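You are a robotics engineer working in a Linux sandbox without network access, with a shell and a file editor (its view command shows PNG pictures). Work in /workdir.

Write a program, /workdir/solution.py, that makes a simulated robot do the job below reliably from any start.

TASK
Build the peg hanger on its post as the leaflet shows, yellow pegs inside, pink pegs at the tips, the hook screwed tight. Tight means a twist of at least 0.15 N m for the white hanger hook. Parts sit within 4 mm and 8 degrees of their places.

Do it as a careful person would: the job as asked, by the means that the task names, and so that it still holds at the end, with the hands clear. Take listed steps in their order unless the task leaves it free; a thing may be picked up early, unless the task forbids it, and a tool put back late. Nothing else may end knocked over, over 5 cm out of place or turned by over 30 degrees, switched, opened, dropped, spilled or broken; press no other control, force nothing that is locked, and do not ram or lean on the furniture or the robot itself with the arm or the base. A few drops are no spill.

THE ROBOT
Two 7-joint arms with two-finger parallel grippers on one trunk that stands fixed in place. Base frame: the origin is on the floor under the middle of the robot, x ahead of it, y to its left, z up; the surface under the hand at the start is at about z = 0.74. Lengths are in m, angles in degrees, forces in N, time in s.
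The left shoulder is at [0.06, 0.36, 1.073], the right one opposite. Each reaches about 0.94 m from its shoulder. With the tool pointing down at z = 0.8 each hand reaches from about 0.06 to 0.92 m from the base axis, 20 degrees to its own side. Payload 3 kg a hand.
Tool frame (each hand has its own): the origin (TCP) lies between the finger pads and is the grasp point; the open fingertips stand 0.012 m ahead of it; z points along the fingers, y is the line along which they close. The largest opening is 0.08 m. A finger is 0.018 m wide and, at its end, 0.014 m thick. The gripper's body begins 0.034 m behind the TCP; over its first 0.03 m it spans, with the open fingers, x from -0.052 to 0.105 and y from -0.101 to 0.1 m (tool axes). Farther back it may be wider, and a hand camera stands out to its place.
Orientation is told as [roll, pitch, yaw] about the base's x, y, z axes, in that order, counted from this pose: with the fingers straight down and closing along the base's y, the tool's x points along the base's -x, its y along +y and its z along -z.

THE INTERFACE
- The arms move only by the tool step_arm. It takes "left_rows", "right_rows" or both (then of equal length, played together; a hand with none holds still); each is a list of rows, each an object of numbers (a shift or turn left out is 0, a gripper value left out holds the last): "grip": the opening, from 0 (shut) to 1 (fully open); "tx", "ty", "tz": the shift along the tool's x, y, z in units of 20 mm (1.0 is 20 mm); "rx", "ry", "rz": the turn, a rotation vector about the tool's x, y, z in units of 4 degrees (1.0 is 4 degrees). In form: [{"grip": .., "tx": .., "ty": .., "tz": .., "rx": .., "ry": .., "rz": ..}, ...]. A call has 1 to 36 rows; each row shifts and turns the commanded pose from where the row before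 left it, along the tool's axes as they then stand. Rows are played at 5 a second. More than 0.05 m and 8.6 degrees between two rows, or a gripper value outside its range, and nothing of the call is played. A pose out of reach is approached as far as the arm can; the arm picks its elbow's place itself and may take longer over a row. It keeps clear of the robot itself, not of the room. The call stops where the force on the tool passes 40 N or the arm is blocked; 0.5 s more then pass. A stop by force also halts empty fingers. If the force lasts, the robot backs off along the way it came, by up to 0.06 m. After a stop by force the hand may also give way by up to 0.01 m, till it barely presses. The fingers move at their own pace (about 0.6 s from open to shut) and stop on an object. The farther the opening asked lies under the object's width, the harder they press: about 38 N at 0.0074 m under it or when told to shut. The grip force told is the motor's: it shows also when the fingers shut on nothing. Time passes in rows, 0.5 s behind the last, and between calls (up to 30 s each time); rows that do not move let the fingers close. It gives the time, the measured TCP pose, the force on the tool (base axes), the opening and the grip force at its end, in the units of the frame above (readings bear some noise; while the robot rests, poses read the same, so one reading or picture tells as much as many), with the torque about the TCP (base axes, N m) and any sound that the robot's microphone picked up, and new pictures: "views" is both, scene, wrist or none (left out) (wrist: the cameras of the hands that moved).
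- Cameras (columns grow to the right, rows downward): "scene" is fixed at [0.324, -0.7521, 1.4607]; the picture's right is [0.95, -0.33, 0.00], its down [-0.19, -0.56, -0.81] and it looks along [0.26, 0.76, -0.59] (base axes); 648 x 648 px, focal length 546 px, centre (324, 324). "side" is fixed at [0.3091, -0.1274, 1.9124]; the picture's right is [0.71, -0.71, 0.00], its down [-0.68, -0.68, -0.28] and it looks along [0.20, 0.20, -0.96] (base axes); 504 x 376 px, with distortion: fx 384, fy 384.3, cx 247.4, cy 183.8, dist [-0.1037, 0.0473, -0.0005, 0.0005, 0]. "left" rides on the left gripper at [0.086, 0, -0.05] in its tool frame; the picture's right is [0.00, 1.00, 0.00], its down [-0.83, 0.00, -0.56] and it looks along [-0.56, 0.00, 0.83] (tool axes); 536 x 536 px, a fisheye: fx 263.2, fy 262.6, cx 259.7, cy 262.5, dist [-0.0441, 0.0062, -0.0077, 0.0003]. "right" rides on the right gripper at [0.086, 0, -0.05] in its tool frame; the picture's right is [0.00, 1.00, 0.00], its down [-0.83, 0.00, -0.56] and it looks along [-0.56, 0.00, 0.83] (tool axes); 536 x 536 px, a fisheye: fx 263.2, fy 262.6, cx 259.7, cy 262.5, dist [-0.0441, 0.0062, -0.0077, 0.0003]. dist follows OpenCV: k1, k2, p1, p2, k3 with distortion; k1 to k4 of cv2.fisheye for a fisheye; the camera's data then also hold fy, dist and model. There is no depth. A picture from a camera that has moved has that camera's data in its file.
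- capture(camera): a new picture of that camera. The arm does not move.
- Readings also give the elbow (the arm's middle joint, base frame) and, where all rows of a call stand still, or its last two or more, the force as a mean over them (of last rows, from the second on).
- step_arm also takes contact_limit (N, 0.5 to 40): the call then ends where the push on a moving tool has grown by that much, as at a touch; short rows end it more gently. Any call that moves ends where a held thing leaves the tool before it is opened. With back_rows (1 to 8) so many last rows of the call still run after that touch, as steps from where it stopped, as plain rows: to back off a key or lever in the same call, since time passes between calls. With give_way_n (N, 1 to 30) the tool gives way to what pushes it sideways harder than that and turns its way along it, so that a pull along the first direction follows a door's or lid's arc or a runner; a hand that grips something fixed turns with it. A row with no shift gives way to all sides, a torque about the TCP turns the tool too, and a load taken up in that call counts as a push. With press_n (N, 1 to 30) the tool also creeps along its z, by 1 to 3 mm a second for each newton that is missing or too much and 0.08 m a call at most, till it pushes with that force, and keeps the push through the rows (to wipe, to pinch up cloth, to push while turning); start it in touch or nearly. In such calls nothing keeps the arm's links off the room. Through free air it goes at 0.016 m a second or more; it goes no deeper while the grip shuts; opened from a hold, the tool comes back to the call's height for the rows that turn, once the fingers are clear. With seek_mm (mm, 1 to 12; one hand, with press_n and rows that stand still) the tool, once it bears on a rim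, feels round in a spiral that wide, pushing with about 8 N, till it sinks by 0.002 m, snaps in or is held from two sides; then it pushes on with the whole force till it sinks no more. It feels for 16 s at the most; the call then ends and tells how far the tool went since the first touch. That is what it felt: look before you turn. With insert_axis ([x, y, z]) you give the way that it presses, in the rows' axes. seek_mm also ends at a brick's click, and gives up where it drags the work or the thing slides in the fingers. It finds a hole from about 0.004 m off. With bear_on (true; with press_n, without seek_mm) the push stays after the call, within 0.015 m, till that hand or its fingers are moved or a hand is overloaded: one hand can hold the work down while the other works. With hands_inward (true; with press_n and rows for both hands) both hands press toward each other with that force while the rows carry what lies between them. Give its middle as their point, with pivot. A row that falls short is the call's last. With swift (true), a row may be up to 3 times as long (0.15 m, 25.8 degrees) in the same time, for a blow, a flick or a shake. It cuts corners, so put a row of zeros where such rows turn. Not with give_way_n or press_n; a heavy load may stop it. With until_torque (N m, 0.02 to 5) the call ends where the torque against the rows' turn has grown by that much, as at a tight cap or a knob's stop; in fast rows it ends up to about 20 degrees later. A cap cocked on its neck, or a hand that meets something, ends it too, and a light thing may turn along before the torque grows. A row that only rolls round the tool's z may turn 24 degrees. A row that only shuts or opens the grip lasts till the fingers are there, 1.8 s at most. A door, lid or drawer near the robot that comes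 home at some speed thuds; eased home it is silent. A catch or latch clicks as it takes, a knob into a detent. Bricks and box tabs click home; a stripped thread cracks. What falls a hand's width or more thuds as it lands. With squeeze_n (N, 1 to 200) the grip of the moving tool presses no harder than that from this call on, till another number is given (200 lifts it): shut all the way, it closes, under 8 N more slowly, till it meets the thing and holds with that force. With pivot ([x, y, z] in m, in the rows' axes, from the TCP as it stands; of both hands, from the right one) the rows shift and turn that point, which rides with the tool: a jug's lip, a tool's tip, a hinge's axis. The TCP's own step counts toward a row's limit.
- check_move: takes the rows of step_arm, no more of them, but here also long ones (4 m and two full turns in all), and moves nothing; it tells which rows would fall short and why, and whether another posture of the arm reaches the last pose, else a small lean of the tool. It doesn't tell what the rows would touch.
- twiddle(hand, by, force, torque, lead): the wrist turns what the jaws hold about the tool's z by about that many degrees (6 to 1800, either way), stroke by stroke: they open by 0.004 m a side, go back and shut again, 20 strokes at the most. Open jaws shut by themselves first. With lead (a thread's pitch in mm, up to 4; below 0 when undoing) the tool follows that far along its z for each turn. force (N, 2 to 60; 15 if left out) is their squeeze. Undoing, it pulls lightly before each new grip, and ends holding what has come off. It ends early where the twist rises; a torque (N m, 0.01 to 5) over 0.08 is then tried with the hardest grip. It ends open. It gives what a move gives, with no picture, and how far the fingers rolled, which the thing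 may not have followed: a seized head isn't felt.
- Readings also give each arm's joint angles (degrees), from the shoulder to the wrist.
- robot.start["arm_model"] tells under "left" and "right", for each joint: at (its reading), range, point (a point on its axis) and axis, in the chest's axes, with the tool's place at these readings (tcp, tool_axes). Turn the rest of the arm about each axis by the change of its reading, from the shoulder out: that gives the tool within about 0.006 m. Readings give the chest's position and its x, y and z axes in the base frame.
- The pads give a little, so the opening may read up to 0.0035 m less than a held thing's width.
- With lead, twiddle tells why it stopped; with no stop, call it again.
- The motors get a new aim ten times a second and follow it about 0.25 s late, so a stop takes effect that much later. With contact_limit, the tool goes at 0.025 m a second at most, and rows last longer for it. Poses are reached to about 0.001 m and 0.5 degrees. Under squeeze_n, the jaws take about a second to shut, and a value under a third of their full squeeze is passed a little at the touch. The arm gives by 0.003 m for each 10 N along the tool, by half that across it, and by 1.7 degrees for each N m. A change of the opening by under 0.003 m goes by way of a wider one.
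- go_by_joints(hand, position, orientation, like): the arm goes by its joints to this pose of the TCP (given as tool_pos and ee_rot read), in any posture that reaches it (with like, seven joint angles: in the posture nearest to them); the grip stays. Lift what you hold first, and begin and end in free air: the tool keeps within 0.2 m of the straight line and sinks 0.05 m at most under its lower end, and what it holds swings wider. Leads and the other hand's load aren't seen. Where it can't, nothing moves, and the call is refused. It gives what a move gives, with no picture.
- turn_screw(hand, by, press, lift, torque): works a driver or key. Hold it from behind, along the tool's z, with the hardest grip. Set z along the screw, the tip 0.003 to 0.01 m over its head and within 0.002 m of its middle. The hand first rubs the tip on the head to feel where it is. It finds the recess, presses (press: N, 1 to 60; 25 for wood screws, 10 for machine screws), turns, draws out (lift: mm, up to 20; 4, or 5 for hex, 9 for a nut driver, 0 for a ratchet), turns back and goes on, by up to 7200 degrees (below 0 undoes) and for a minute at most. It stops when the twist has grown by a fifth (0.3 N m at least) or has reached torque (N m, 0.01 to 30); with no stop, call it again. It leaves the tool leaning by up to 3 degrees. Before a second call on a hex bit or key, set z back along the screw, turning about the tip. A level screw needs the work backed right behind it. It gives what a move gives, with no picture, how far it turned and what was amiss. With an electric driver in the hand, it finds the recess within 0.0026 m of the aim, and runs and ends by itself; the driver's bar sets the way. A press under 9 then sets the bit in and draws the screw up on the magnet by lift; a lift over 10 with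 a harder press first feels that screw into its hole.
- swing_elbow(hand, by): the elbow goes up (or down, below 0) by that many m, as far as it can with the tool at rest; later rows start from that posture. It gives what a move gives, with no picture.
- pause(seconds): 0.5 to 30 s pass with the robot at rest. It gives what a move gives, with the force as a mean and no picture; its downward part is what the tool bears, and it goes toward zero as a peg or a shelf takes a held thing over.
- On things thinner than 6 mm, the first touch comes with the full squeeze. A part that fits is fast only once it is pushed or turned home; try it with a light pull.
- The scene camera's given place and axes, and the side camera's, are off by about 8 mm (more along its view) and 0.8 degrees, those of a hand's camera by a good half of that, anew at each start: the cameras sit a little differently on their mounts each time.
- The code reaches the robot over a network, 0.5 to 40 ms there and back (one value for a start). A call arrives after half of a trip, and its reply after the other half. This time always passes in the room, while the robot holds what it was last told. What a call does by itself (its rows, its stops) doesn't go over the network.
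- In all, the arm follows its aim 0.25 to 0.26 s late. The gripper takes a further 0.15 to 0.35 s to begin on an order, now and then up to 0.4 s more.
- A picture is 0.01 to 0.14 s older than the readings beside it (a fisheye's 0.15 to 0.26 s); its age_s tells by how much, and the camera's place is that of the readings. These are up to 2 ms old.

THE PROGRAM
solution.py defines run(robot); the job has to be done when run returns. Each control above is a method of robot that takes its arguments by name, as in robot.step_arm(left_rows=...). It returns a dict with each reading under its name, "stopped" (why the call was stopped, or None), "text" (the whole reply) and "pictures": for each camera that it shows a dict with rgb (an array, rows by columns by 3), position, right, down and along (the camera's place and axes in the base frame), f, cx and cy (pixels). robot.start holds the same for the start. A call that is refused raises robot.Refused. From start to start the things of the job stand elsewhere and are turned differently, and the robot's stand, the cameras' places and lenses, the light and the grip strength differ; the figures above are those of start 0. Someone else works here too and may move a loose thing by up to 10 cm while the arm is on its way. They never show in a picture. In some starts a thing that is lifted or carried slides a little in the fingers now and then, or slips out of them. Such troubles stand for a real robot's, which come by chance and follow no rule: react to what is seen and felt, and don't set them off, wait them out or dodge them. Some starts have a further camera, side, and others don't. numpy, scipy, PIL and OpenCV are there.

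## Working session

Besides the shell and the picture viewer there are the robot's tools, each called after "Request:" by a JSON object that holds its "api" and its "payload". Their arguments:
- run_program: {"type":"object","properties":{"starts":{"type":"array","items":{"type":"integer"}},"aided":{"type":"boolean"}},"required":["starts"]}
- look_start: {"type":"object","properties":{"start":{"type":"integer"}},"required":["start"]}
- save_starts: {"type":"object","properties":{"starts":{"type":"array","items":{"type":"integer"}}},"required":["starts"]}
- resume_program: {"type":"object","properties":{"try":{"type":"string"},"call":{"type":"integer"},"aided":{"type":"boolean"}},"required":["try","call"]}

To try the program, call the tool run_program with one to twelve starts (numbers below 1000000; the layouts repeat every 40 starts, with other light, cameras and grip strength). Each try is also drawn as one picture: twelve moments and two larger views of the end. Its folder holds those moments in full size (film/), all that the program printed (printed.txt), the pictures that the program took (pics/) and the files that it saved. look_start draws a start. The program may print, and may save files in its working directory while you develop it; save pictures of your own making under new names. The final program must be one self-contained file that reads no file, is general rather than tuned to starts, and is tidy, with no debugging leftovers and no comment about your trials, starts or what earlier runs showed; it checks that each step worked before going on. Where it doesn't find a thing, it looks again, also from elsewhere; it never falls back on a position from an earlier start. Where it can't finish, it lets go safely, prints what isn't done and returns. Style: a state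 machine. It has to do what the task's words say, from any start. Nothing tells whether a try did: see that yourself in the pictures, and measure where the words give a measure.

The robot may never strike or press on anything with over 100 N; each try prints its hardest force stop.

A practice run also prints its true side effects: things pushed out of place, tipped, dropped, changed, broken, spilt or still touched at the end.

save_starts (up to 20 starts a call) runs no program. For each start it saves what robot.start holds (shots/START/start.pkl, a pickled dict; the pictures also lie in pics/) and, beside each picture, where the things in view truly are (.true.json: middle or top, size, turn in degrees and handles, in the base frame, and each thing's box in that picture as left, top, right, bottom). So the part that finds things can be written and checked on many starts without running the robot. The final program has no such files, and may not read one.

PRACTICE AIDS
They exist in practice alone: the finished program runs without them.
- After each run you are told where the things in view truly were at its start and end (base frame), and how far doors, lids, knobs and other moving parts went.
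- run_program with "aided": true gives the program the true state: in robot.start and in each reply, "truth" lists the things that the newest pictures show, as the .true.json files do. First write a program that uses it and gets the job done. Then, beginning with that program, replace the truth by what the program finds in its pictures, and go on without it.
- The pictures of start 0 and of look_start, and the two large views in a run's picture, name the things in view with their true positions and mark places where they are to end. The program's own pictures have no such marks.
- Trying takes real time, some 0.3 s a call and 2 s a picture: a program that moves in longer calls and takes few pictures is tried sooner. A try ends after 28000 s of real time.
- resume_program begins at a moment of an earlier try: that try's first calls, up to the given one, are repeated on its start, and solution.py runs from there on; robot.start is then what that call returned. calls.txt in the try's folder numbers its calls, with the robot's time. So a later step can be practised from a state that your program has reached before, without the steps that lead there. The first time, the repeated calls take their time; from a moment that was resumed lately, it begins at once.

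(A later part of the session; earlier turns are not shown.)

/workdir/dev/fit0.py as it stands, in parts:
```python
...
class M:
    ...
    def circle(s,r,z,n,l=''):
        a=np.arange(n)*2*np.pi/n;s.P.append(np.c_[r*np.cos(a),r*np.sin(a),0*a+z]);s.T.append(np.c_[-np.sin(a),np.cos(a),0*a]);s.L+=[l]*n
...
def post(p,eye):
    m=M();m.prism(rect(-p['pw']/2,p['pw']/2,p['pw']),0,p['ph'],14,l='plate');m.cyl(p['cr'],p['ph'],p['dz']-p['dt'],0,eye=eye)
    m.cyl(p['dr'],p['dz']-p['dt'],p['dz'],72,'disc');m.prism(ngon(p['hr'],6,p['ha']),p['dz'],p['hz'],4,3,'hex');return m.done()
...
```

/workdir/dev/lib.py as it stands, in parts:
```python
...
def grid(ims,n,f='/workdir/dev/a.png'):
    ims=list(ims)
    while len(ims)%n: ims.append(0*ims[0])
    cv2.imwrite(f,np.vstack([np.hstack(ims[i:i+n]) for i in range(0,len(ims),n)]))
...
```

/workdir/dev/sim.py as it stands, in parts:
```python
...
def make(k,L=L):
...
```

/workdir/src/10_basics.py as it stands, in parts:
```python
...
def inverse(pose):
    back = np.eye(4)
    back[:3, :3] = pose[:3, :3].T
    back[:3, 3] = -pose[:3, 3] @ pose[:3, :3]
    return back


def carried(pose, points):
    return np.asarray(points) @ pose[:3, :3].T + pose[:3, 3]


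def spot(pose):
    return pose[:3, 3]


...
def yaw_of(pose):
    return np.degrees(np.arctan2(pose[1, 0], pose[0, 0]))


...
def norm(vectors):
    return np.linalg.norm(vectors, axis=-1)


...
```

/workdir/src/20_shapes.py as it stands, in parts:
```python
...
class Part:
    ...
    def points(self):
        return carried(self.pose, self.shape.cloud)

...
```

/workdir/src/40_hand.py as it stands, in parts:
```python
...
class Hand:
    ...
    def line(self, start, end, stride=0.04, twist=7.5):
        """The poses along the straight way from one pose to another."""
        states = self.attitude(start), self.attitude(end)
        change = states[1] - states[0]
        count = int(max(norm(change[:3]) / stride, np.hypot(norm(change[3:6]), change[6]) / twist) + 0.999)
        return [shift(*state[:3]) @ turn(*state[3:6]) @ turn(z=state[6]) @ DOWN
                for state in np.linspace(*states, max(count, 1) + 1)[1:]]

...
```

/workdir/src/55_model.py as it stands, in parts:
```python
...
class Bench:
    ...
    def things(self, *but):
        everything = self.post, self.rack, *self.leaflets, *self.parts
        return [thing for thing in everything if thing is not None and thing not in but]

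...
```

```bash
cd /workdir; grep -v "STATE\|STOPPED\|refit arm" runs/020_start1/log.txt | cut -c1-330 | sed -n '/yellow/,$p' | tail -n +4
```

```text
[ 524.4 c413 v10]   grip 0.0131 [-0.1 -0.2 -0.1]
[ 535.7 c418 v11]   hold [-0.1  0.2 -0.8 -0.1 -0.7 -0.7] 0.73
[ 537.5 c419 v11]     slide 66.5 [-0.6  0.3 66.7] [ 0.  -0.4  0.3] False
[ 543.6 c425 v11] off 2.5 tare [ 0.14 -0.13  0.03] [0.03 0.3  0.07] [-0.07 -0.12 -0.19]
[ 545.5 c426 v11]     slide 53.5 [ 0.2 -0.2 53.4] [ 0.4 -0.2  1.2] False
[ 547.5 c427 v11]   in False [-0.04 -0.17  1.07]
[ 548.5 c429 v12]   arm [679.3 132.1 836. ] [-1.493e+02  1.000e-01 -4.000e-01] ('[679.4 131.9 836. ] [-1.489e+02  1.000e-01 -4.000e-01]', np.float64(0.5)) ('[679.8 132.  835.4] [-149.1    2.    -0.4]', np.float64(0.63))
[ 552.3 c433 v13]   hold [ 0.1  0.2  0.   0.2  0.2 -0.4] 0.76
[ 553.9 c434 v13]     slide 66.5 [ 0.6 -0.8 66.4] [-0.2  0.7 -0.1] False
[ 559.3 c439 v13] off -1.6 tare [-0.12 -0.16 -0.07] [-0.04  0.06 -0.12] [-0.11 -0.22  0.12]
[ 561.5 c440 v13]     slide 53.5 [-0.6 -0.1 53.6] [-0.  -1.1  0.5] False
[ 563.5 c441 v13]   in False [-0.28  0.11  1.53]
[ 564.5 c443 v14]   arm [679.6 132.3 836. ] [-1.492e+02  1.000e-01 -3.000e-01] ('[679.5 132.2 835.9] [-1.495e+02  1.000e-01 -3.000e-01]', np.float64(0.49)) ('[679.7 132.4 836. ] [-149.4    2.4   -0.4]', np.float64(0.63))
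[ 568.0 c447 v15]   hold [ 0.   0.1 -0.   0.1  0.  -0.2] 0.73
[ 569.7 c448 v15]     slide 66.5 [-0.1 -0.8 65.9] [ 0.2 -0.1 -0.1] False
[ 576.5 c455 v15] off 0 tare [-0.2  -0.02  0.01] [-0.08 -0.22 -0.12] [ 0.02 -0.14 -0.17]
[ 578.4 c456 v15]     slide 53.5 [-1.   0.3 54.2] [-0.4 -1.1  0.3] False
[ 580.4 c457 v15]   in False [ 0.29  0.18 -0.31]
[ 581.4 c459 v16]   arm [679.6 132.5 835.9] [-1.49e+02  1.00e-01 -3.00e-01] ('[679.5 132.4 835.9] [-1.492e+02  1.000e-01 -3.000e-01]', np.float64(0.72)) ('[679.4 132.2 834.8] [-149.3   -0.6   -0.2]', np.float64(0.82))
[ 582.9 c460 v16]     slide 43.5 [ 0.3 -0.5 43.3] [-0.6  1.7  0.1] False
[ 584.2 c461 v16]     slide 33.5 [ 0.1  0.  34. ] [-0.2 -0.4 -0.2] False
[ 585.5 c462 v16]     slide 23.5 [-0.1 -0.2 23.5] [-0.4 -0.4  0.9] False
[ 586.8 c463 v16]     slide 13.5 [ 0.1  0.8 13.8] [-0.2  0.4  0.3] False
[ 588.1 c464 v16]     slide 3 [0.1 0.4 2.4] [ 0.2 -0.4 -0. ] False
[ 590.3 c465 v16]     slide 10 [ 0.2 -0.1 10.4] [ 0.2  0.2 -0.3] False
[ 591.6 c466 v16]     slide 20 [-0.2  0.5 20. ] [-0.8 -0.1  0.4] False
[ 593.3 c467 v16]     slide 30 [-0.7 -0.2 29.2] [ 0.8 -0.1  1. ] True
[ 598.1 c471 v17]   hold [-0.   0.   0.5  0.1 -0.2 -0. ] 0.74
[ 599.8 c472 v17]     slide 66.5 [ 1.2 -0.6 67.3] [-0.8  0.1 -0.8] False
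[ 606.6 c479 v17] off 2.5 tare [ 0.    0.11 -0.07] [-0.33  0.27  0.23] [-0.16 -0.06  0.08]
[ 608.0 c480 v17]     slide 53.5 [ 0.   0.2 59.4] [ 0.  -0.3 -0.9] True
[ 610.0 c481 v17]   in True [ 0.02 -0.14  0.36]
[ 611.0 c483 v18]   arm [679.6 132.  836. ] [-1.494e+02 -1.000e-01 -3.000e-01] ('[679.5 132.2 836. ] [-1.493e+02 -1.000e-01 -3.000e-01]', np.float64(0.53)) ('[679.2 132.1 836.1] [-149.1   -1.1   -0.3]', np.float64(0.6))
[ 614.4 c487 v19]   hold [-0.1 -0.  -0.4 -0.   0.3 -0.1] 0.75
[ 616.1 c488 v19]     slide 66.5 [-0.5  1.  66.9] [ 0.5 -0.6 -0. ] False
[ 623.1 c495 v19] off 0 tare [-0.04 -0.05 -0.16] [-0.01  0.03 -0.21] [-0.18 -0.11  0.19]
[ 625.2 c496 v19]     slide 53.5 [ 0.2  0.5 53.5] [-1.2  0.4  0.4] False
[ 627.2 c497 v19]   in False [-0.11 -0.11  0.23]
[ 628.2 c499 v20]   arm [679.4 131.9 836. ] [-149.3   -0.2   -0.3] ('[679.3 132.  836.1] [-149.3   -0.2   -0.3]', np.float64(0.73)) ('[679.1 131.9 836.1] [-149.3   -1.1   -0.3]', np.float64(0.77))
[ 629.6 c500 v20]     slide 43.5 [ 0.1  0.5 43.4] [-0.2  0.  -0.2] False
[ 630.9 c501 v20]     slide 33.5 [ 0.9 -0.7 34.1] [-0.5 -0.1 -0.4] False
[ 631.9 c502 v20]     slide 23.5 [ 0.4 -0.5 32. ] [-0.4  0.5 -0.2] True
[ 633.0 c503 v20]     slide 10 [ 0.6  0.1 31.2] [-0.5  0.2  0.6] True
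[ 639.1 c506 v20]   SHORT 151.4 0.4 ['left hand out of reach, approached as far as the arm can: row 6 (row 6: the arm is stretched; short by 0.035 m and 0.0 degrees)', "left joints allow a turn about the tool's z of: [80.0, -250.0]"]
[ 639.1 c506 v20] far [826.3 102.4 994.4] [ 29.5  -5.2 180. ] [977.7 101.8 995.9] [ 29.2  -5.4 179.7]
[ 642.1 c507 v20] back [628.6 103.2 995.9] [ 29.   -5.1 179.8] [627.7 101.8 995.9] [ 29.2  -5.4 179.7]
```

```bash
cd /workdir/dev; cat > t2.py <<'E'
from sim import *
ims=[]
for k in range(20):
    b,h=make(k);c=spot(b.post.pose)[:2];P=b.rack.points()
    slots=[c+.1442*np.array([np.cos(a),np.sin(a)]) for a in np.radians(np.arange(30,360,60))]
    def gap(s): l=abs(carried(inverse(b.rack.pose),[*s,.8])[:2])-[.092,.075];return (norm(np.maximum(l,0)) if l.max()>0 else l.max())*1e3
    print(k,'axis',round(gap(c)),'slot',round(min(map(gap,slots))),'yaw',round(yaw_of(b.rack.pose)),end=' | ')
    im=np.full((380,330,3),255,np.uint8);X=lambda p:np.int32(np.c_[(.68-p[:,1])*300,(1.15-p[:,0])*420])
    Z=lambda p:np.int32(np.c_[(.68-p[:,1])*300,(1.25-p[:,0])*300])
    for t in b.things():
        col={'arm':(200,80,0),'hub':(0,160,0),'hook':(0,200,200),'rack':(40,80,140),'post':(90,90,90),'leaflet':(200,200,200)}.get(t.shape.name,(200,0,200))
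        for q in Z(t.points()): cv2.circle(im,tuple(map(int,q)),1,col,-1)
    for s in slots: cv2.line(im,tuple(map(int,Z(c[None])[0])),tuple(map(int,Z(s[None])[0])),(0,0,255))
    cv2.rectangle(im,tuple(map(int,Z(b.walls[None])[0])),(329,290),(0,0,0));cv2.putText(im,str(k),(5,20),0,.6,(0,0,0),2);ims.append(im[:300])
grid(ims,5)
E
python t2.py
```

```text
0 axis 168 slot 24 yaw 4 | 1 axis 194 slot 62 yaw -14 | 2 axis 260 slot 116 yaw 0 | 3 axis 153 slot 9 yaw 33 | 4 axis 253 slot 116 yaw -17 | 5 axis 122 slot -7 yaw 1 | 6 axis 169 slot 69 yaw 15 | 7 axis 202 slot 101 yaw 14 | 8 axis 247 slot 122 yaw -32 | 9 axis 252 slot 108 yaw 3 | 10 axis 234 slot 91 yaw 4 | 11 axis 170 slot 72 yaw 19 | 12 axis 240 slot 114 yaw -31 | 13 axis 242 slot 100 yaw -10 | 14 axis 147 slot 8 yaw 32 | 15 axis 222 slot 78 yaw -3 | 16 axis 260 slot 121 yaw -16 | 17 axis 207 slot 62 yaw 7 | 18 axis 220 slot 98 yaw 14 | 19 axis 237 slot 94 yaw 9 | 
```

View /workdir/dev/a.png

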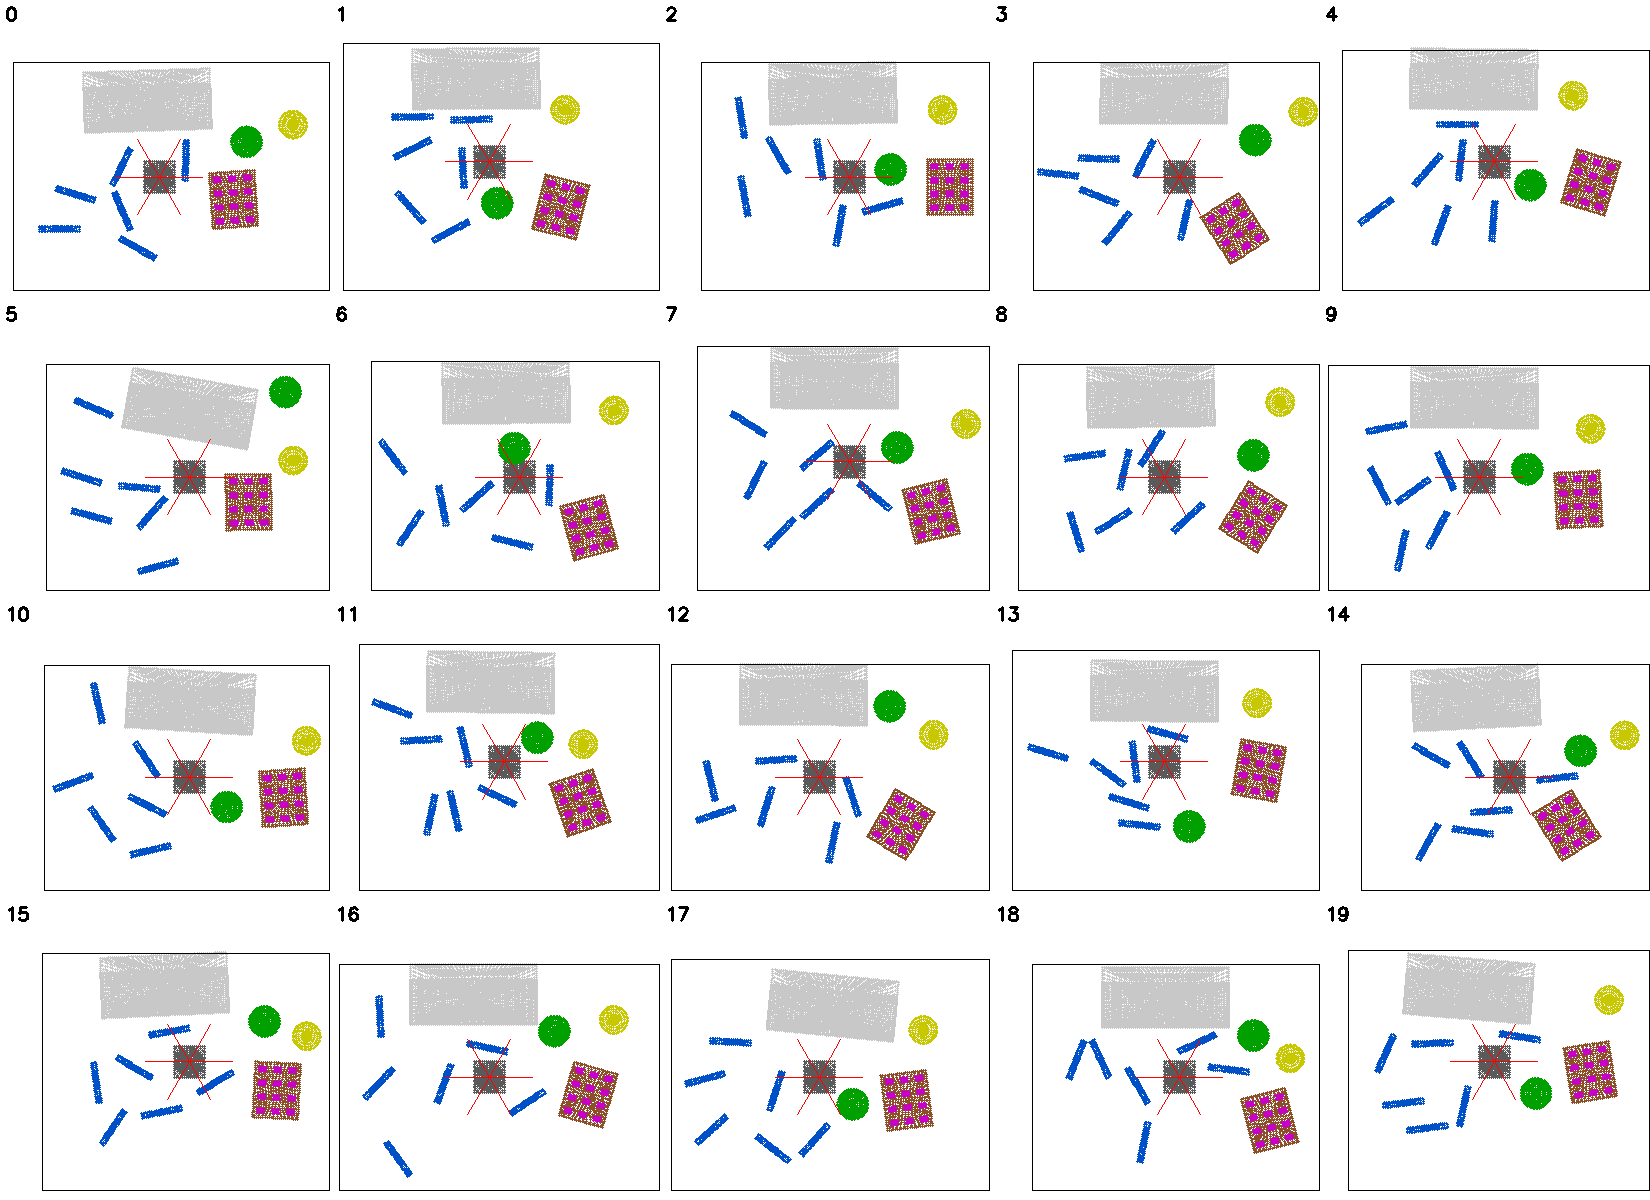

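```bash
cd /workdir; ls; wc -l src/*; cat src/10_basics.py src/20_shapes.py
```

```text
dev
pics
runs
shots
solution.py
src
start0
  103 src/10_basics.py
  237 src/20_shapes.py
  302 src/30_vision.py
  272 src/40_hand.py
  196 src/50_plan.py
  253 src/55_model.py
  239 src/60_job.py
 1602 total
"""Builds the peg hanger on its post: hub, six arms, hook, yellow pegs, pink pegs.

The hand cameras are calibrated on the post and find every part by fitting its outline.
A state machine (class Job) then takes one part at a time from where it lies to its seat.
Lengths are in metres and angles in degrees; shapes are drawn in millimetres.
"""
import collections
import functools
import itertools

import cv2
import numpy as np
from scipy.ndimage import gaussian_filter1d, maximum_filter1d
from scipy.optimize import least_squares
from scipy.spatial.transform import Rotation

MM = 0.001
TABLE = 0.74
EYE = np.eye(4)
DOWN = np.diag([-1.0, 1.0, -1.0, 1.0])


class Setback(Exception):
    """A step did not work; the job goes on from a fresh look."""


# ---------------------------------------------------------------- poses (4 x 4 matrices)

def shift(x=0.0, y=0.0, z=0.0):
    pose = np.eye(4)
    pose[:3, 3] = x, y, z
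    return pose


def turn(x=0.0, y=0.0, z=0.0):
    """The turn by a rotation vector."""
    pose = np.eye(4)
    pose[:3, :3] = cv2.Rodrigues(np.radians([x, y, z]))[0]
    return pose


def framed(origin, axes):
    pose = shift(*origin)
    pose[:3, :3] = Rotation.from_matrix(np.transpose(axes)).as_matrix()
    return pose


def inverse(pose):
    back = np.eye(4)
    back[:3, :3] = pose[:3, :3].T
    back[:3, 3] = -pose[:3, 3] @ pose[:3, :3]
    return back


def carried(pose, points):
    return np.asarray(points) @ pose[:3, :3].T + pose[:3, 3]


def spot(pose):
    return pose[:3, 3]


def rotation_of(pose):
    return Rotation.from_matrix(pose[:3, :3]).as_rotvec(degrees=True)


def yaw_of(pose):
    return np.degrees(np.arctan2(pose[1, 0], pose[0, 0]))


def lean_of(pose):
    return np.degrees(np.arccos(np.clip(pose[2, 2], -1, 1)))


def raised(pose, height):
    return shift(z=height) @ pose


def nudged(pose, by):
    """The pose after a shift (mm) and a turn in its own axes."""
    return pose @ shift(*np.multiply(by[:3], MM)) @ turn(*by[3:6])


def apart(one, other):
    """The distance and the angle between two poses."""
    step = inverse(one) @ other
    return norm(spot(step)), norm(rotation_of(step))


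def norm(vectors):
    return np.linalg.norm(vectors, axis=-1)


def unit(vectors):
    return vectors / (norm(vectors)[..., None] + 1e-12)


def wrapped(angle, period=360.0):
    return (angle + period / 2) % period - period / 2


def first(item):
    return item[0]


# ---------------------------------------------------------------- shapes

class Shape:
    """A thing as convex solids, with the edges that a camera can see of it."""

    def __init__(self, name, colour, period=360, spacing=3.0):
        self.name, self.colour, self.period, self.spacing = name, colour, period, spacing
        self.edges = np.zeros((0, 7))
        self.cloud = np.zeros((0, 3))
        self.solids, self.corners = [], []

    def line(self, start, end, radius=0.0):
        """Samples of a straight edge or, with a radius, of the axis of a rod."""
        start, end = np.array(start, float), np.array(end, float)
        length = norm(end - start)
        count = int(np.clip(length / self.spacing, 1, 20))
        margin = min(1.5, length / 4)
        along = margin + (np.arange(count) + 0.5) / count * (length - 2 * margin)
        way = unit(end - start)
        self.samples(start + along[:, None] * way, np.tile(way, (count, 1)), radius)

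    def samples(self, points, ways, radius=0.0):
        rows = np.c_[points * MM, ways, np.full(len(points), radius * MM)]
        self.edges = np.r_[self.edges, rows]

    def rim(self, outline, z):
        for start, end in zip(outline, np.roll(outline, 1, 0)):
            self.line([*start, z], [*end, z])

    def solid(self, outline, bottom, top, at=EYE):
        """An upright prism over a counterclockwise outline."""
        sides = np.roll(outline, -1, 0) - outline
        flat = unit(np.c_[sides[:, 1], -sides[:, 0], np.zeros(len(sides))])
        normals = np.r_[flat, [[0, 0, 1], [0, 0, -1]]] @ at[:3, :3].T
        depths = np.r_[(flat[:, :2] * outline).sum(1), top, -bottom] * MM + normals @ spot(at)
        corners = carried(at, stacked(outline, [bottom, top]) * MM)
        self.corners.append(corners)
        self.solids.append((normals, depths, corners.mean(0), norm(corners - corners.mean(0)).max()))
        ring = np.concatenate([np.linspace(start, start + side, int(norm(side) // 7) + 1, False)
                               for start, side in zip(outline, sides)])
        middle = outline.mean(0)
        scales = np.linspace(0, 1, int(norm(outline - middle).min() // 9) + 1, False)[1:]
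        lid = [middle[None]] + [middle + (ring[::round(1.6 / scale)] - middle) * scale for scale in scales]
        levels = np.linspace(bottom, top, int((top - bottom) // 12) + 2)
        points = np.r_[stacked(ring, levels), stacked(np.concatenate(lid), [top])]
        self.cloud = np.r_[self.cloud, carried(at, points * MM)]

    def prism(self, outline, bottom, top):
        self.rim(outline, bottom)
        self.rim(outline, top)
        for corner in outline:
            self.line([*corner, bottom], [*corner, top])
        self.solid(outline, bottom, top)

    def cylinder(self, radius, bottom, top):
        circle = polygon(radius, int(12 + 1.2 * radius))
        ways = unit(np.c_[-circle[:, 1], circle[:, 0], np.zeros(len(circle))])
        for z in (bottom, top):
            self.samples(stacked(circle, [z]), ways)
        if top - bottom > 6:
            self.line([0, 0, bottom], [0, 0, top], radius)
        self.solid(polygon(radius, 32 if radius > 20 else 12), bottom, top)

    def wire(self, path, radius):
        """A round wire along a path of (x, z) points."""
        for (x0, z0), (x1, z1) in zip(path, path[1:]):
            self.line([x0, 0, z0], [x1, 0, z1], radius)
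            at = shift(x0 * MM, 0, z0 * MM) @ turn(y=np.degrees(np.arctan2(x1 - x0, z1 - z0)))
            self.solid(polygon(0.9 * radius, 6), 0, np.hypot(x1 - x0, z1 - z0), at)

    def outline(self, eye):
        """Edge points and their directions, as seen from an eye in the shape's frame."""
        points, ways, radii = self.edges[:, :3], self.edges[:, 3:6], self.edges[:, 6:]
        rods = radii[:, 0] > 0
        across = np.cross(ways[rods], eye - points[rods])
        sine = np.minimum(radii[rods] / norm(across)[:, None], 0.9)
        side = radii[rods] * np.sqrt(1 - sine ** 2) * unit(across)
        front = points[rods] + radii[rods] * sine * np.cross(unit(across), ways[rods])
        return (np.r_[points[~rods], front + side, front - side],
                np.r_[ways[~rods], ways[rods], ways[rods]])

    def hides(self, points, eye, skin=0.0):
        """Which points the solids, grown by a skin, hide from the eye."""
        hidden = np.zeros(len(points), bool)
        rays = eye - points
        ways = unit(rays)
        for normals, depths, middle, size in self.solids:
            sight = eye - middle
            near = np.flatnonzero(sight @ sight - (ways @ sight) ** 2 < (size + 2 * MM) ** 2)
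            if len(near):
                rate = rays[near] @ normals.T + 1e-15
                where = (depths + skin - points[near] @ normals.T) / rate
                enters, leaves = np.where(rate > 0, 0, where).max(1), np.where(rate > 0, where, 1).min(1)
                hidden[near] |= np.maximum(enters, 0) < np.minimum(leaves, 1)
        return hidden

    @property
    def middle(self):
        return (self.cloud.min(0) + self.cloud.max(0)) / 2

    @property
    def foot(self):
        """The point of the shape's axis that enters a seat first."""
        return np.array([0, 0, self.cloud[:, 2].min()])

    def boxes(self):
        """The solids' bounding boxes, as lowest and highest corners."""
        return np.array([[corners.min(0), corners.max(0)] for corners in self.corners])


def polygon(radius, count):
    angles = np.arange(count) * 2 * np.pi / count
    return radius * np.c_[np.cos(angles), np.sin(angles)]


def oblong(length, width, x=0.0, y=0.0):
    return np.array([[-1, -1], [1, -1], [1, 1], [-1, 1]]) * [length / 2, width / 2] + [x, y]


def stacked(outline, levels):
    return np.concatenate([np.c_[outline, np.full(len(outline), z)] for z in levels])


def post_shape():
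    shape = Shape("post", "grey", 90)
    shape.prism(oblong(100, 100), 0, 5)
    shape.cylinder(14, 5, 73.6)
    shape.cylinder(46.8, 73.6, 77.6)
    shape.prism(polygon(9.25, 6), 77.6, 88)
    return shape


def hub_shape():
    shape = Shape("hub", "white", 60)
    shape.cylinder(46, 0, 14)
    shape.cylinder(50, 14, 18)
    shape.cylinder(10, 18, 34)
    shape.cylinder(5.7, 34, 50)
    for angle in range(0, 360, 60):
        shape.prism(oblong(14, 6, 36) @ turn(z=angle)[:2, :2].T, 18, 34.6)
        shape.rim(oblong(11, 3, 36) @ turn(z=angle)[:2, :2].T, 36)
    return shape


def arm_shape():
    """The origin is under the socket; x runs to the tip."""
    shape = Shape("arm", "blue", spacing=2.0)
    shape.prism(oblong(21, 16, 0.1), 0, 20)
    shape.prism(oblong(111.4, 16, 66.3), 0, 9.8)
    shape.rim(oblong(14.5, 6.5), 20)
    for x in SLOTS.values():
        shape.rim(oblong(14.8, 9.7, x), 9.8)
    return shape


def hook_shape():
    shape = Shape("hook", "white")
    shape.cylinder(45, 0, 4.4)
    shape.cylinder(15, 4.4, 24.3)
    arc = np.radians(np.linspace(-15, 235, 21))
    shape.wire(np.c_[20.7 * np.cos(arc), RING + 20.7 * np.sin(arc)], 4.35)
    shape.wire([[0, 24.3], [0, 38]], 4.35)
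    return shape


def peg_shape(colour):
    """The origin is under the head; the shank points down."""
    shape = Shape(colour + " peg", colour, 180, 1.5)
    shape.prism(oblong(20.2, 14), 0.4, 9.6)
    shape.solid(oblong(12, 8.5), -47, 0.4)
    shape.solid(oblong(8, 8.5), -58.5, -47)
    shape.rim(oblong(8, 8.5), -58.5)
    for x, y in oblong(2, 8.5):
        shape.line([6.75 * x, y, 0], [6 * x, y, -47])
        shape.line([6 * x, y, -47], [4 * x, y, -58.5])
    return shape


def rack_shape():
    shape = Shape("rack", None, 180, 6.0)
    shape.solid(oblong(184, 150), 0, RACK_TOP)
    return shape


@functools.cache
def rack_top_shape(filled):
    """The rack's top, with peg heads in the holes that are filled."""
    shape = Shape("rack's top", "yellow or pink", 180 if all(filled) else 360, 6.0)
    shape.rim(oblong(184, 150), RACK_TOP)
    for hole, full in zip(HOLES, filled):
        if full:
            shape.prism(oblong(14, 20.2, *spot(hole)[:2] / MM), RACK_TOP + 0.4, RACK_TOP + 9.6)
        else:
            shape.rim(oblong(9.7, 14.8, *spot(hole)[:2] / MM), RACK_TOP)
    return shape


def leaflet_shape():
    """A leaning sheet on a flat foot; the origin is under the middle of its lower edge."""
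    shape = Shape("leaflet", "white", spacing=12.0)
    corners = carried(SHEET, stacked(oblong(297, 420, 148.5), [0]) * MM) / MM
    for start, end in zip(corners, np.roll(corners, 1, 0)):
        shape.line(start, end)
    shape.solid(oblong(297, 420, 148.5), -2, 0, SHEET)
    shape.solid(oblong(195, 420, 102), 0, 3)
    return shape


SHEET = shift(z=7 * MM) @ turn(y=-60)
SLOTS = {"yellow": 60.1, "pink": 108.2}
RING = 69.7
RACK_TOP = 63.0
HOLES = [shift(x * 46.1 * MM, y * 50 * MM, RACK_TOP * MM) @ turn(z=90)
         for x in (-1.5, -0.5, 0.5, 1.5) for y in (-1, 0, 1)]
POST, HUB, ARM, HOOK = post_shape(), hub_shape(), arm_shape(), hook_shape()
RACK, LEAFLET = rack_shape(), leaflet_shape()
PEGS = {colour: peg_shape(colour) for colour in SLOTS}


class Part:
    """A thing where it is believed to be, and the seat that it is in, if any."""

    def __init__(self, shape, pose, seat=None):
        self.shape, self.pose, self.seat = shape, pose, seat

    @property
    def middle(self):
        return carried(self.pose, self.shape.middle)

    def points(self):
        return carried(self.pose, self.shape.cloud)

    def hides(self, points, eye, skin):
        back = inverse(self.pose)
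        return self.shape.hides(carried(back, points), carried(back, eye), skin)
```

```bash
cd /workdir; cat src/30_vision.py
```

```text
# ---------------------------------------------------------------- pictures

MOUNT = shift(0.086, 0, -0.05) @ turn(y=-34.25) @ turn(z=90)


def gripper_shape(width):
    """The fingers and the body of a gripper, in the tool's frame."""
    shape = Shape("gripper", None)
    shape.solid(oblong(46, 206), -60, -34)
    for side in (-1, 1):
        for inner, outer, back, front in ((0, 14, -6, 12), (2, 20, -14, -6), (6, 26, -34, -14)):
            middle = side * (width / MM + inner + outer) / 2
            shape.solid(oblong(19 if front > 0 else 22, outer - inner, 0, middle), back, front)
    return shape


def ramp(value, middle, half):
    return np.clip((value - middle) / half, -1, 1)


class View:
    """A picture of a hand camera, with the hand as it then stood."""

    def __init__(self, picture, hand):
        self.lens = {key: picture[key] for key in ("f", "fy", "cx", "cy", "dist")}
        self.image = picture["rgb"].astype(np.float32)
        self.hand, self.tool = hand, hand.pose
        self.gripper = Part(gripper_shape(hand.width), hand.pose)
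        logs = np.log(cv2.GaussianBlur(self.image, (0, 0), 0.7) + 6)
        self.tone = np.dstack([logs[..., 1], logs[..., 0] - logs[..., 1], logs[..., 2] - logs[..., 1]])
        self.wood = self.table_tone()

    @property
    def camera(self):
        return self.tool @ self.hand.mount

    def project(self, points, camera=None):
        local = carried(inverse(self.camera if camera is None else camera), points)
        off_axis = norm(local[..., :2]) + 1e-12
        angle = np.minimum(np.arctan2(off_axis, local[..., 2]), 1.4)
        bent = angle * np.polyval([*self.lens["dist"][::-1], 1], angle ** 2)
        return (local[..., :2] * (bent / off_axis)[..., None] * [self.lens["f"], self.lens["fy"]]
                + [self.lens["cx"], self.lens["cy"]])

    def shows(self, points, camera=None):
        """Which points lie in the picture and are not behind the gripper."""
        camera = self.camera if camera is None else camera
        inside = norm(self.project(points, camera) - [self.lens["cx"], self.lens["cy"]]) < 0.95 * self.lens["f"]
        inside[inside] = ~self.gripper.hides(points[inside], spot(camera), 1.2 * MM)
        return inside

    def table_tone(self):
        """Brightness, redness and blueness of the wood that the picture shows."""
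        points = np.mgrid[0.34:0.9:0.015, -0.45:0.5:0.015, TABLE:TABLE:1j].reshape(3, -1).T
        points = points[self.shows(points)]
        points = points[np.argsort(norm(points - spot(self.camera)))[:1200]]
        tones = sample(self.tone, self.project(points)[None])[0]
        if self.hand.wood is None:
            return np.median(tones, 0)
        alike = tones[norm(tones[:, 1:] - self.hand.wood[1:]) < 0.12]
        return np.median(alike, 0) if len(alike) > 60 else self.hand.wood

    def likeness(self, colour, pixels):
        """From -1 to 1: how much these pixels have the colour."""
        light, red, blue = np.moveaxis(sample(self.tone, pixels) - self.wood, -1, 0)
        tests = {
            "blue": [ramp(blue - red, 0.72, 0.2), ramp(-red, 0.2, 0.1)],
            "grey": [ramp(blue - red - 0.25 * light, 0.32, 0.1), ramp(red - blue, -0.95, 0.15)],
            "white": [ramp(light + 0.7 * (blue - red), 0.3, 0.2), ramp(red - blue, -0.55, 0.1),
                      ramp(-red, 0.03, 0.05), ramp(blue, -0.05, 0.08)],
            "yellow": [ramp(-blue - 0.7 * red, 0.3, 0.15), ramp(red, -0.4, 0.1)],
            "pink": [ramp(blue + red, 0.45, 0.15), ramp(red, 0.1, 0.1), ramp(blue, 0.15, 0.1)],
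        }
        return np.max([np.min(tests[name], 0) for name in colour.split(" or ")], 0)

    def edges_near(self, pixels, normals, radius, colour):
        """For each pixel, the offset along its normal to the best edge and that edge's strength.

        An edge of a brightly coloured thing must have that colour on one side.
        """
        steps = np.arange(-radius - 2, radius + 2.01, 0.5)
        lines = pixels[:, None] + steps[:, None] * normals[:, None]
        along = normals[:, None, ::-1] * [1, -1]
        profile = sum(sample(self.image, lines + k * along, cv2.INTER_CUBIC) for k in (-1, 0, 1)) / 3
        slope = 2 * norm(gaussian_filter1d(profile, 1.2, axis=1, order=1))
        inner, reach = slope[:, 1:-1], steps[1:-1] / radius
        peaks = (inner > slope[:, 2:]) & (inner >= slope[:, :-2]) & (abs(reach) <= 1)
        if colour in ("blue", "yellow", "pink"):
            peaks &= maximum_filter1d(self.likeness(colour, lines), 9, axis=1)[:, 1:-1] > -0.5
        merit = peaks * np.sqrt(inner) * np.exp(-reach ** 2)
        best, rows = merit.argmax(1) + 1, np.arange(len(pixels))
        before, top, after = (slope[rows, best + k] for k in (-1, 0, 1))
        offsets = steps[best] + 0.25 * (before - after) / np.minimum(before - 2 * top + after, -1e-6)
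        return offsets, top * peaks.any(1)


def sample(image, pixels, how=cv2.INTER_LINEAR):
    return cv2.remap(image, np.ascontiguousarray(pixels, np.float32), None, how)


# ---------------------------------------------------------------- fitting outlines

COARSE = (8, 5, 3, 2, 1.5, 1.5)
FINE = (4, 2.5, 1.5, 1.5)


def align(shape, views, locate, spreads, radii, others=(), start=0.0):
    """Fits a shape's edges to the views.

    locate(values, view) gives the camera's and the shape's pose; spreads tells how far
    each value may stray from zero. Returns the values and the share of edges that match.
    """
    spreads = np.array(spreads, float)
    free = np.flatnonzero(spreads)
    values, prior = np.zeros(len(spreads)) + start, np.diag(spreads[free] ** -2)
    for radius in radii:
        terms = [edge_terms(shape, view, locate, values, free, radius, others) for view in views]
        slopes, offsets, weights = (np.concatenate(column) for column in zip(*terms))
        if np.count_nonzero(weights) < 8:
            return values, 0.0
        step = np.zeros(len(free))
        for _ in range(8):
            misses = offsets - slopes @ step
            trust = weights / (1 + (misses / max(radius / 4, 0.35)) ** 2)
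            step = np.linalg.solve(slopes.T @ (slopes * trust[:, None]) + prior,
                                   slopes.T @ (trust * offsets) - prior @ values[free])
        values[free] += step
    return values, np.sum((weights > 0) & (abs(misses) < 0.7)) / (len(weights) + 4)


def edge_terms(shape, view, locate, values, free, radius, others):
    camera, pose = locate(values, view)
    eye = carried(inverse(pose), spot(camera))
    points, ways = shape.outline(eye)
    seen = ~shape.hides(points, eye, -0.15 * MM) & view.shows(carried(pose, points), camera)
    for other in others:
        seen[seen] = ~other.hides(carried(pose, points[seen]), spot(camera), 0.0)
    if not seen.any():
        return np.zeros((0, len(free))), np.zeros(0), np.zeros(0)
    points, ways = points[seen], ways[seen]
    pixels = view.project(carried(pose, points), camera)
    normals = unit(view.project(carried(pose, points + 1e-4 * ways), camera) - pixels)[:, ::-1] * [-1, 1]
    offsets, strengths = view.edges_near(pixels, normals, radius, shape.colour)
    slopes = []
    for probe in 0.01 * np.eye(len(values))[free]:
        camera, pose = locate(values + probe, view)
        slopes.append(((view.project(carried(pose, points), camera) - pixels) * normals).sum(1) / 0.01)
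    return np.transpose(slopes), offsets, (strengths > 4) * np.minimum(strengths / 20, 1)


def fit(shape, pose, views, spreads, radii=COARSE, others=(), axes=None, rounds=0):
    """The pose at which the shape matches the views best, and how well it does.

    The spreads (mm and degrees) count along the given axes, else along the shape's own.
    In each further round the fit starts anew from poses around the best one so far.
    """
    axes = pose if axes is None else axes
    relative, spreads = inverse(axes) @ pose, np.array(spreads, float)

    def attempt(start):
        values, match = align(shape, views, lambda values, view: (view.camera, nudged(axes, values) @ relative),
                              spreads, radii, others, start)
        return match - 0.012 * np.sum((values / (spreads + 1e-9)) ** 2), match, values

    best, steps = attempt(0.0), np.diag(1.3 * spreads)[spreads >= 1.5]
    for _ in range(rounds):
        rival = max((attempt(best[2] + step) for step in np.r_[steps, -steps, np.zeros((1, 6))]), key=first)
        if rival[0] < best[0] + 0.02:
            break
        best = rival
    return nudged(axes, best[2]) @ relative, best[1]


def calibrate(hand, post, views):
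    """Sets how the hand's camera sits; returns the post's pose and how well all views agree."""
    sightings = []
    for view in views:
        chart = Chart(view, POST.colour, spot(post)[:2] - 0.2, spot(post)[:2] + 0.2, TABLE, ())
        pose, match = fit(POST, chart.best_shift(POST, post, 0.03)[1], [view], (5, 5, 6, 0, 0, 2))
        if match > LIKELY:
            sightings.append((view, carried(inverse(view.camera) @ pose, POST.middle)))
    if len(sightings) < 3:
        return post, 0.0
    spreads = np.array([5, 5, 5, 0.5, 0.5, 0.5, 10, 10, 1e-3, 1e-3, 1e-3, 1])

    def locate(values, view):
        return view.tool @ nudged(MOUNT, values[:6]), nudged(post, values[6:])

    def misses(values):
        places = [(carried(camera, point), carried(pose, POST.middle))
                  for view, point in sightings for camera, pose in [locate(values, view)]]
        return np.r_[np.diff(places, axis=1).ravel() / MM, values / spreads]

    rough = least_squares(misses, np.zeros(12), loss="soft_l1").x
    fine, match = align(POST, views, lambda values, view: locate(rough + values, view), spreads, COARSE[1:])
    hand.mount = nudged(MOUNT, (rough + fine)[:6])
    log("calib", hand.side, len(sightings), rough.round(2), (rough + fine).round(2), round(match, 2))  #DEV
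    return nudged(post, (rough + fine)[6:]), match


# ---------------------------------------------------------------- searching

ON_TABLE = (5, 5, 0, 0, 0, 6)


class Chart:
    """How much of a colour a view shows over a patch of a level plane."""

    def __init__(self, view, colour, low, high, level, others, cell=2 * MM):
        self.low, self.level, self.cell, self.eye = np.array(low), level, cell, spot(view.camera)
        counts = np.ceil((np.array(high) - low) / cell / 3).astype(int) * 3
        self.points = np.dstack([*np.indices(counts) * cell + self.low[:, None, None], np.full(counts, level)])
        coarse = self.points[1::3, 1::3].reshape(-1, 3)
        seen = view.shows(coarse)
        for other in others:
            seen[seen] = ~other.hides(coarse[seen], self.eye, MM)
        self.seen = np.kron(seen.reshape(counts // 3), np.ones((3, 3), bool))
        self.values = np.float32(self.seen * (view.likeness(colour, view.project(self.points)) + 1) / 2)

    def shadow(self, shape, pose):
        """The corners of each solid as the eye sees them on the plane, in cells."""
        polygons = []
        for corners in shape.corners:
            rays = carried(pose, corners) - self.eye
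            ground = self.eye[:2] + rays[:, :2] * (self.level - self.eye[2]) / np.minimum(rays[:, 2:], -0.02)
            polygons.append((ground - self.low) / self.cell)
        return polygons

    def best_shift(self, shape, pose, radius):
        """Shifts the pose to where the shape's silhouette covers the colour best."""
        polygons, slack, band = self.shadow(shape, pose), int(radius / self.cell), 4
        corner = np.floor(np.concatenate(polygons).min(0)).astype(int) - band - 1
        size = np.ceil(np.concatenate(polygons).max(0)).astype(int) + band + 2 - corner
        if size.max() > 300:
            return 0.0, pose
        inside = painted([polygon - corner for polygon in polygons], size)
        around = cv2.dilate(inside, np.ones((2 * band + 1,) * 2)) - inside
        crop = np.float32([[1, 0, slack - corner[1]], [0, 1, slack - corner[0]]])
        window = cv2.warpAffine(self.values, crop, tuple(int(n) for n in size[::-1] + 2 * slack))
        scores = cv2.matchTemplate(window, inside / inside.sum() - around / around.sum(), cv2.TM_CCORR)
        cells = np.subtract(np.unravel_index(scores.argmax(), scores.shape), slack)
        nearer = (self.eye[2] - carried(pose, shape.middle)[2]) / (self.eye[2] - self.level)
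        return scores.max(), shift(*cells * self.cell * nearer) @ pose

    def erase(self, shape, pose):
        self.values *= 1 - cv2.dilate(painted(self.shadow(shape, pose), self.values.shape), np.ones((5, 5)))


def painted(polygons, size):
    image = np.zeros(size, np.uint8)
    for points in polygons:
        cv2.fillConvexPoly(image, cv2.convexHull(np.int32(points[:, ::-1] * 16)), 1, shift=4)
    return np.float32(image)


def search(view, shape, low, high, others=(), rests=(EYE,), level=TABLE, most=1):
    """Finds things of this shape in an area; returns their merits and poses, the best first."""
    chart = Chart(view, shape.colour, np.subtract(low, 0.08), np.add(high, 0.08), level, others)
    extent = np.ptp(shape.cloud, axis=0)
    scale = np.sqrt(np.prod(np.sort(extent)[1:])) / 3.5 / chart.cell
    allowed = np.float32(((chart.points[..., :2] > low) & (chart.points[..., :2] < high)).all(-1))
    found = []
    for _ in range(most + 3):
        blobs = cv2.GaussianBlur(chart.values, (0, 0), scale) - cv2.GaussianBlur(chart.values, (0, 0), 2 * scale)
        row, column = np.unravel_index((blobs * allowed).argmax(), blobs.shape)
        if (blobs * allowed).max() < 0.03 or sum(merit > SURE for merit, _ in found) >= most:
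            break
        merit, pose = best_pose(view, chart, shape, chart.points[row, column], rests, others)
        cv2.circle(allowed, (int(column), int(row)), int(2 * scale), 0, -1)
        if merit > LIKELY:
            chart.erase(shape, pose)
            found.append((merit, pose))
    return sorted(found, key=lambda item: -item[0])[:most]


def best_pose(view, chart, shape, seed, rests, others):
    """Tries the shape in every rest and heading near a seed point."""
    step = 6 if np.ptp(shape.cloud[:, 0]) > 0.12 else 15
    radius = max(0.05, np.ptp(shape.cloud[:, 1]) - 0.02)
    seed = seed + (chart.eye - seed) * shape.middle[2] / (chart.eye[2] - seed[2])
    guesses = []
    for rest in rests:
        centred = shift(*-carried(rest, shape.middle)[:2]) @ rest
        for yaw in range(0, shape.period if rest is EYE else 360, step):
            guesses.append(chart.best_shift(shape, shift(*seed[:2], chart.level) @ turn(z=yaw) @ centred, radius))
    guesses.sort(key=lambda guess: -guess[0])
    tried, best = [], (0.0, None)
    for score, guess in guesses:
        if len(tried) == 3 + len(rests) or score < max(0.2, 0.7 * guesses[0][0]):
            break
        if all(apart(guess, other)[1] > 14 for other in tried):
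            tried.append(guess)
            axes = shift(*carried(guess, shape.middle))
            pose, match = fit(shape, guess, [view], ON_TABLE, COARSE[1:], others, axes)
            merit = match * (0.5 + 0.5 * chart.best_shift(shape, pose, 0)[0])
            best = max(best, (merit, pose), key=first)
    return best


SURE, LIKELY = 0.5, 0.25
```

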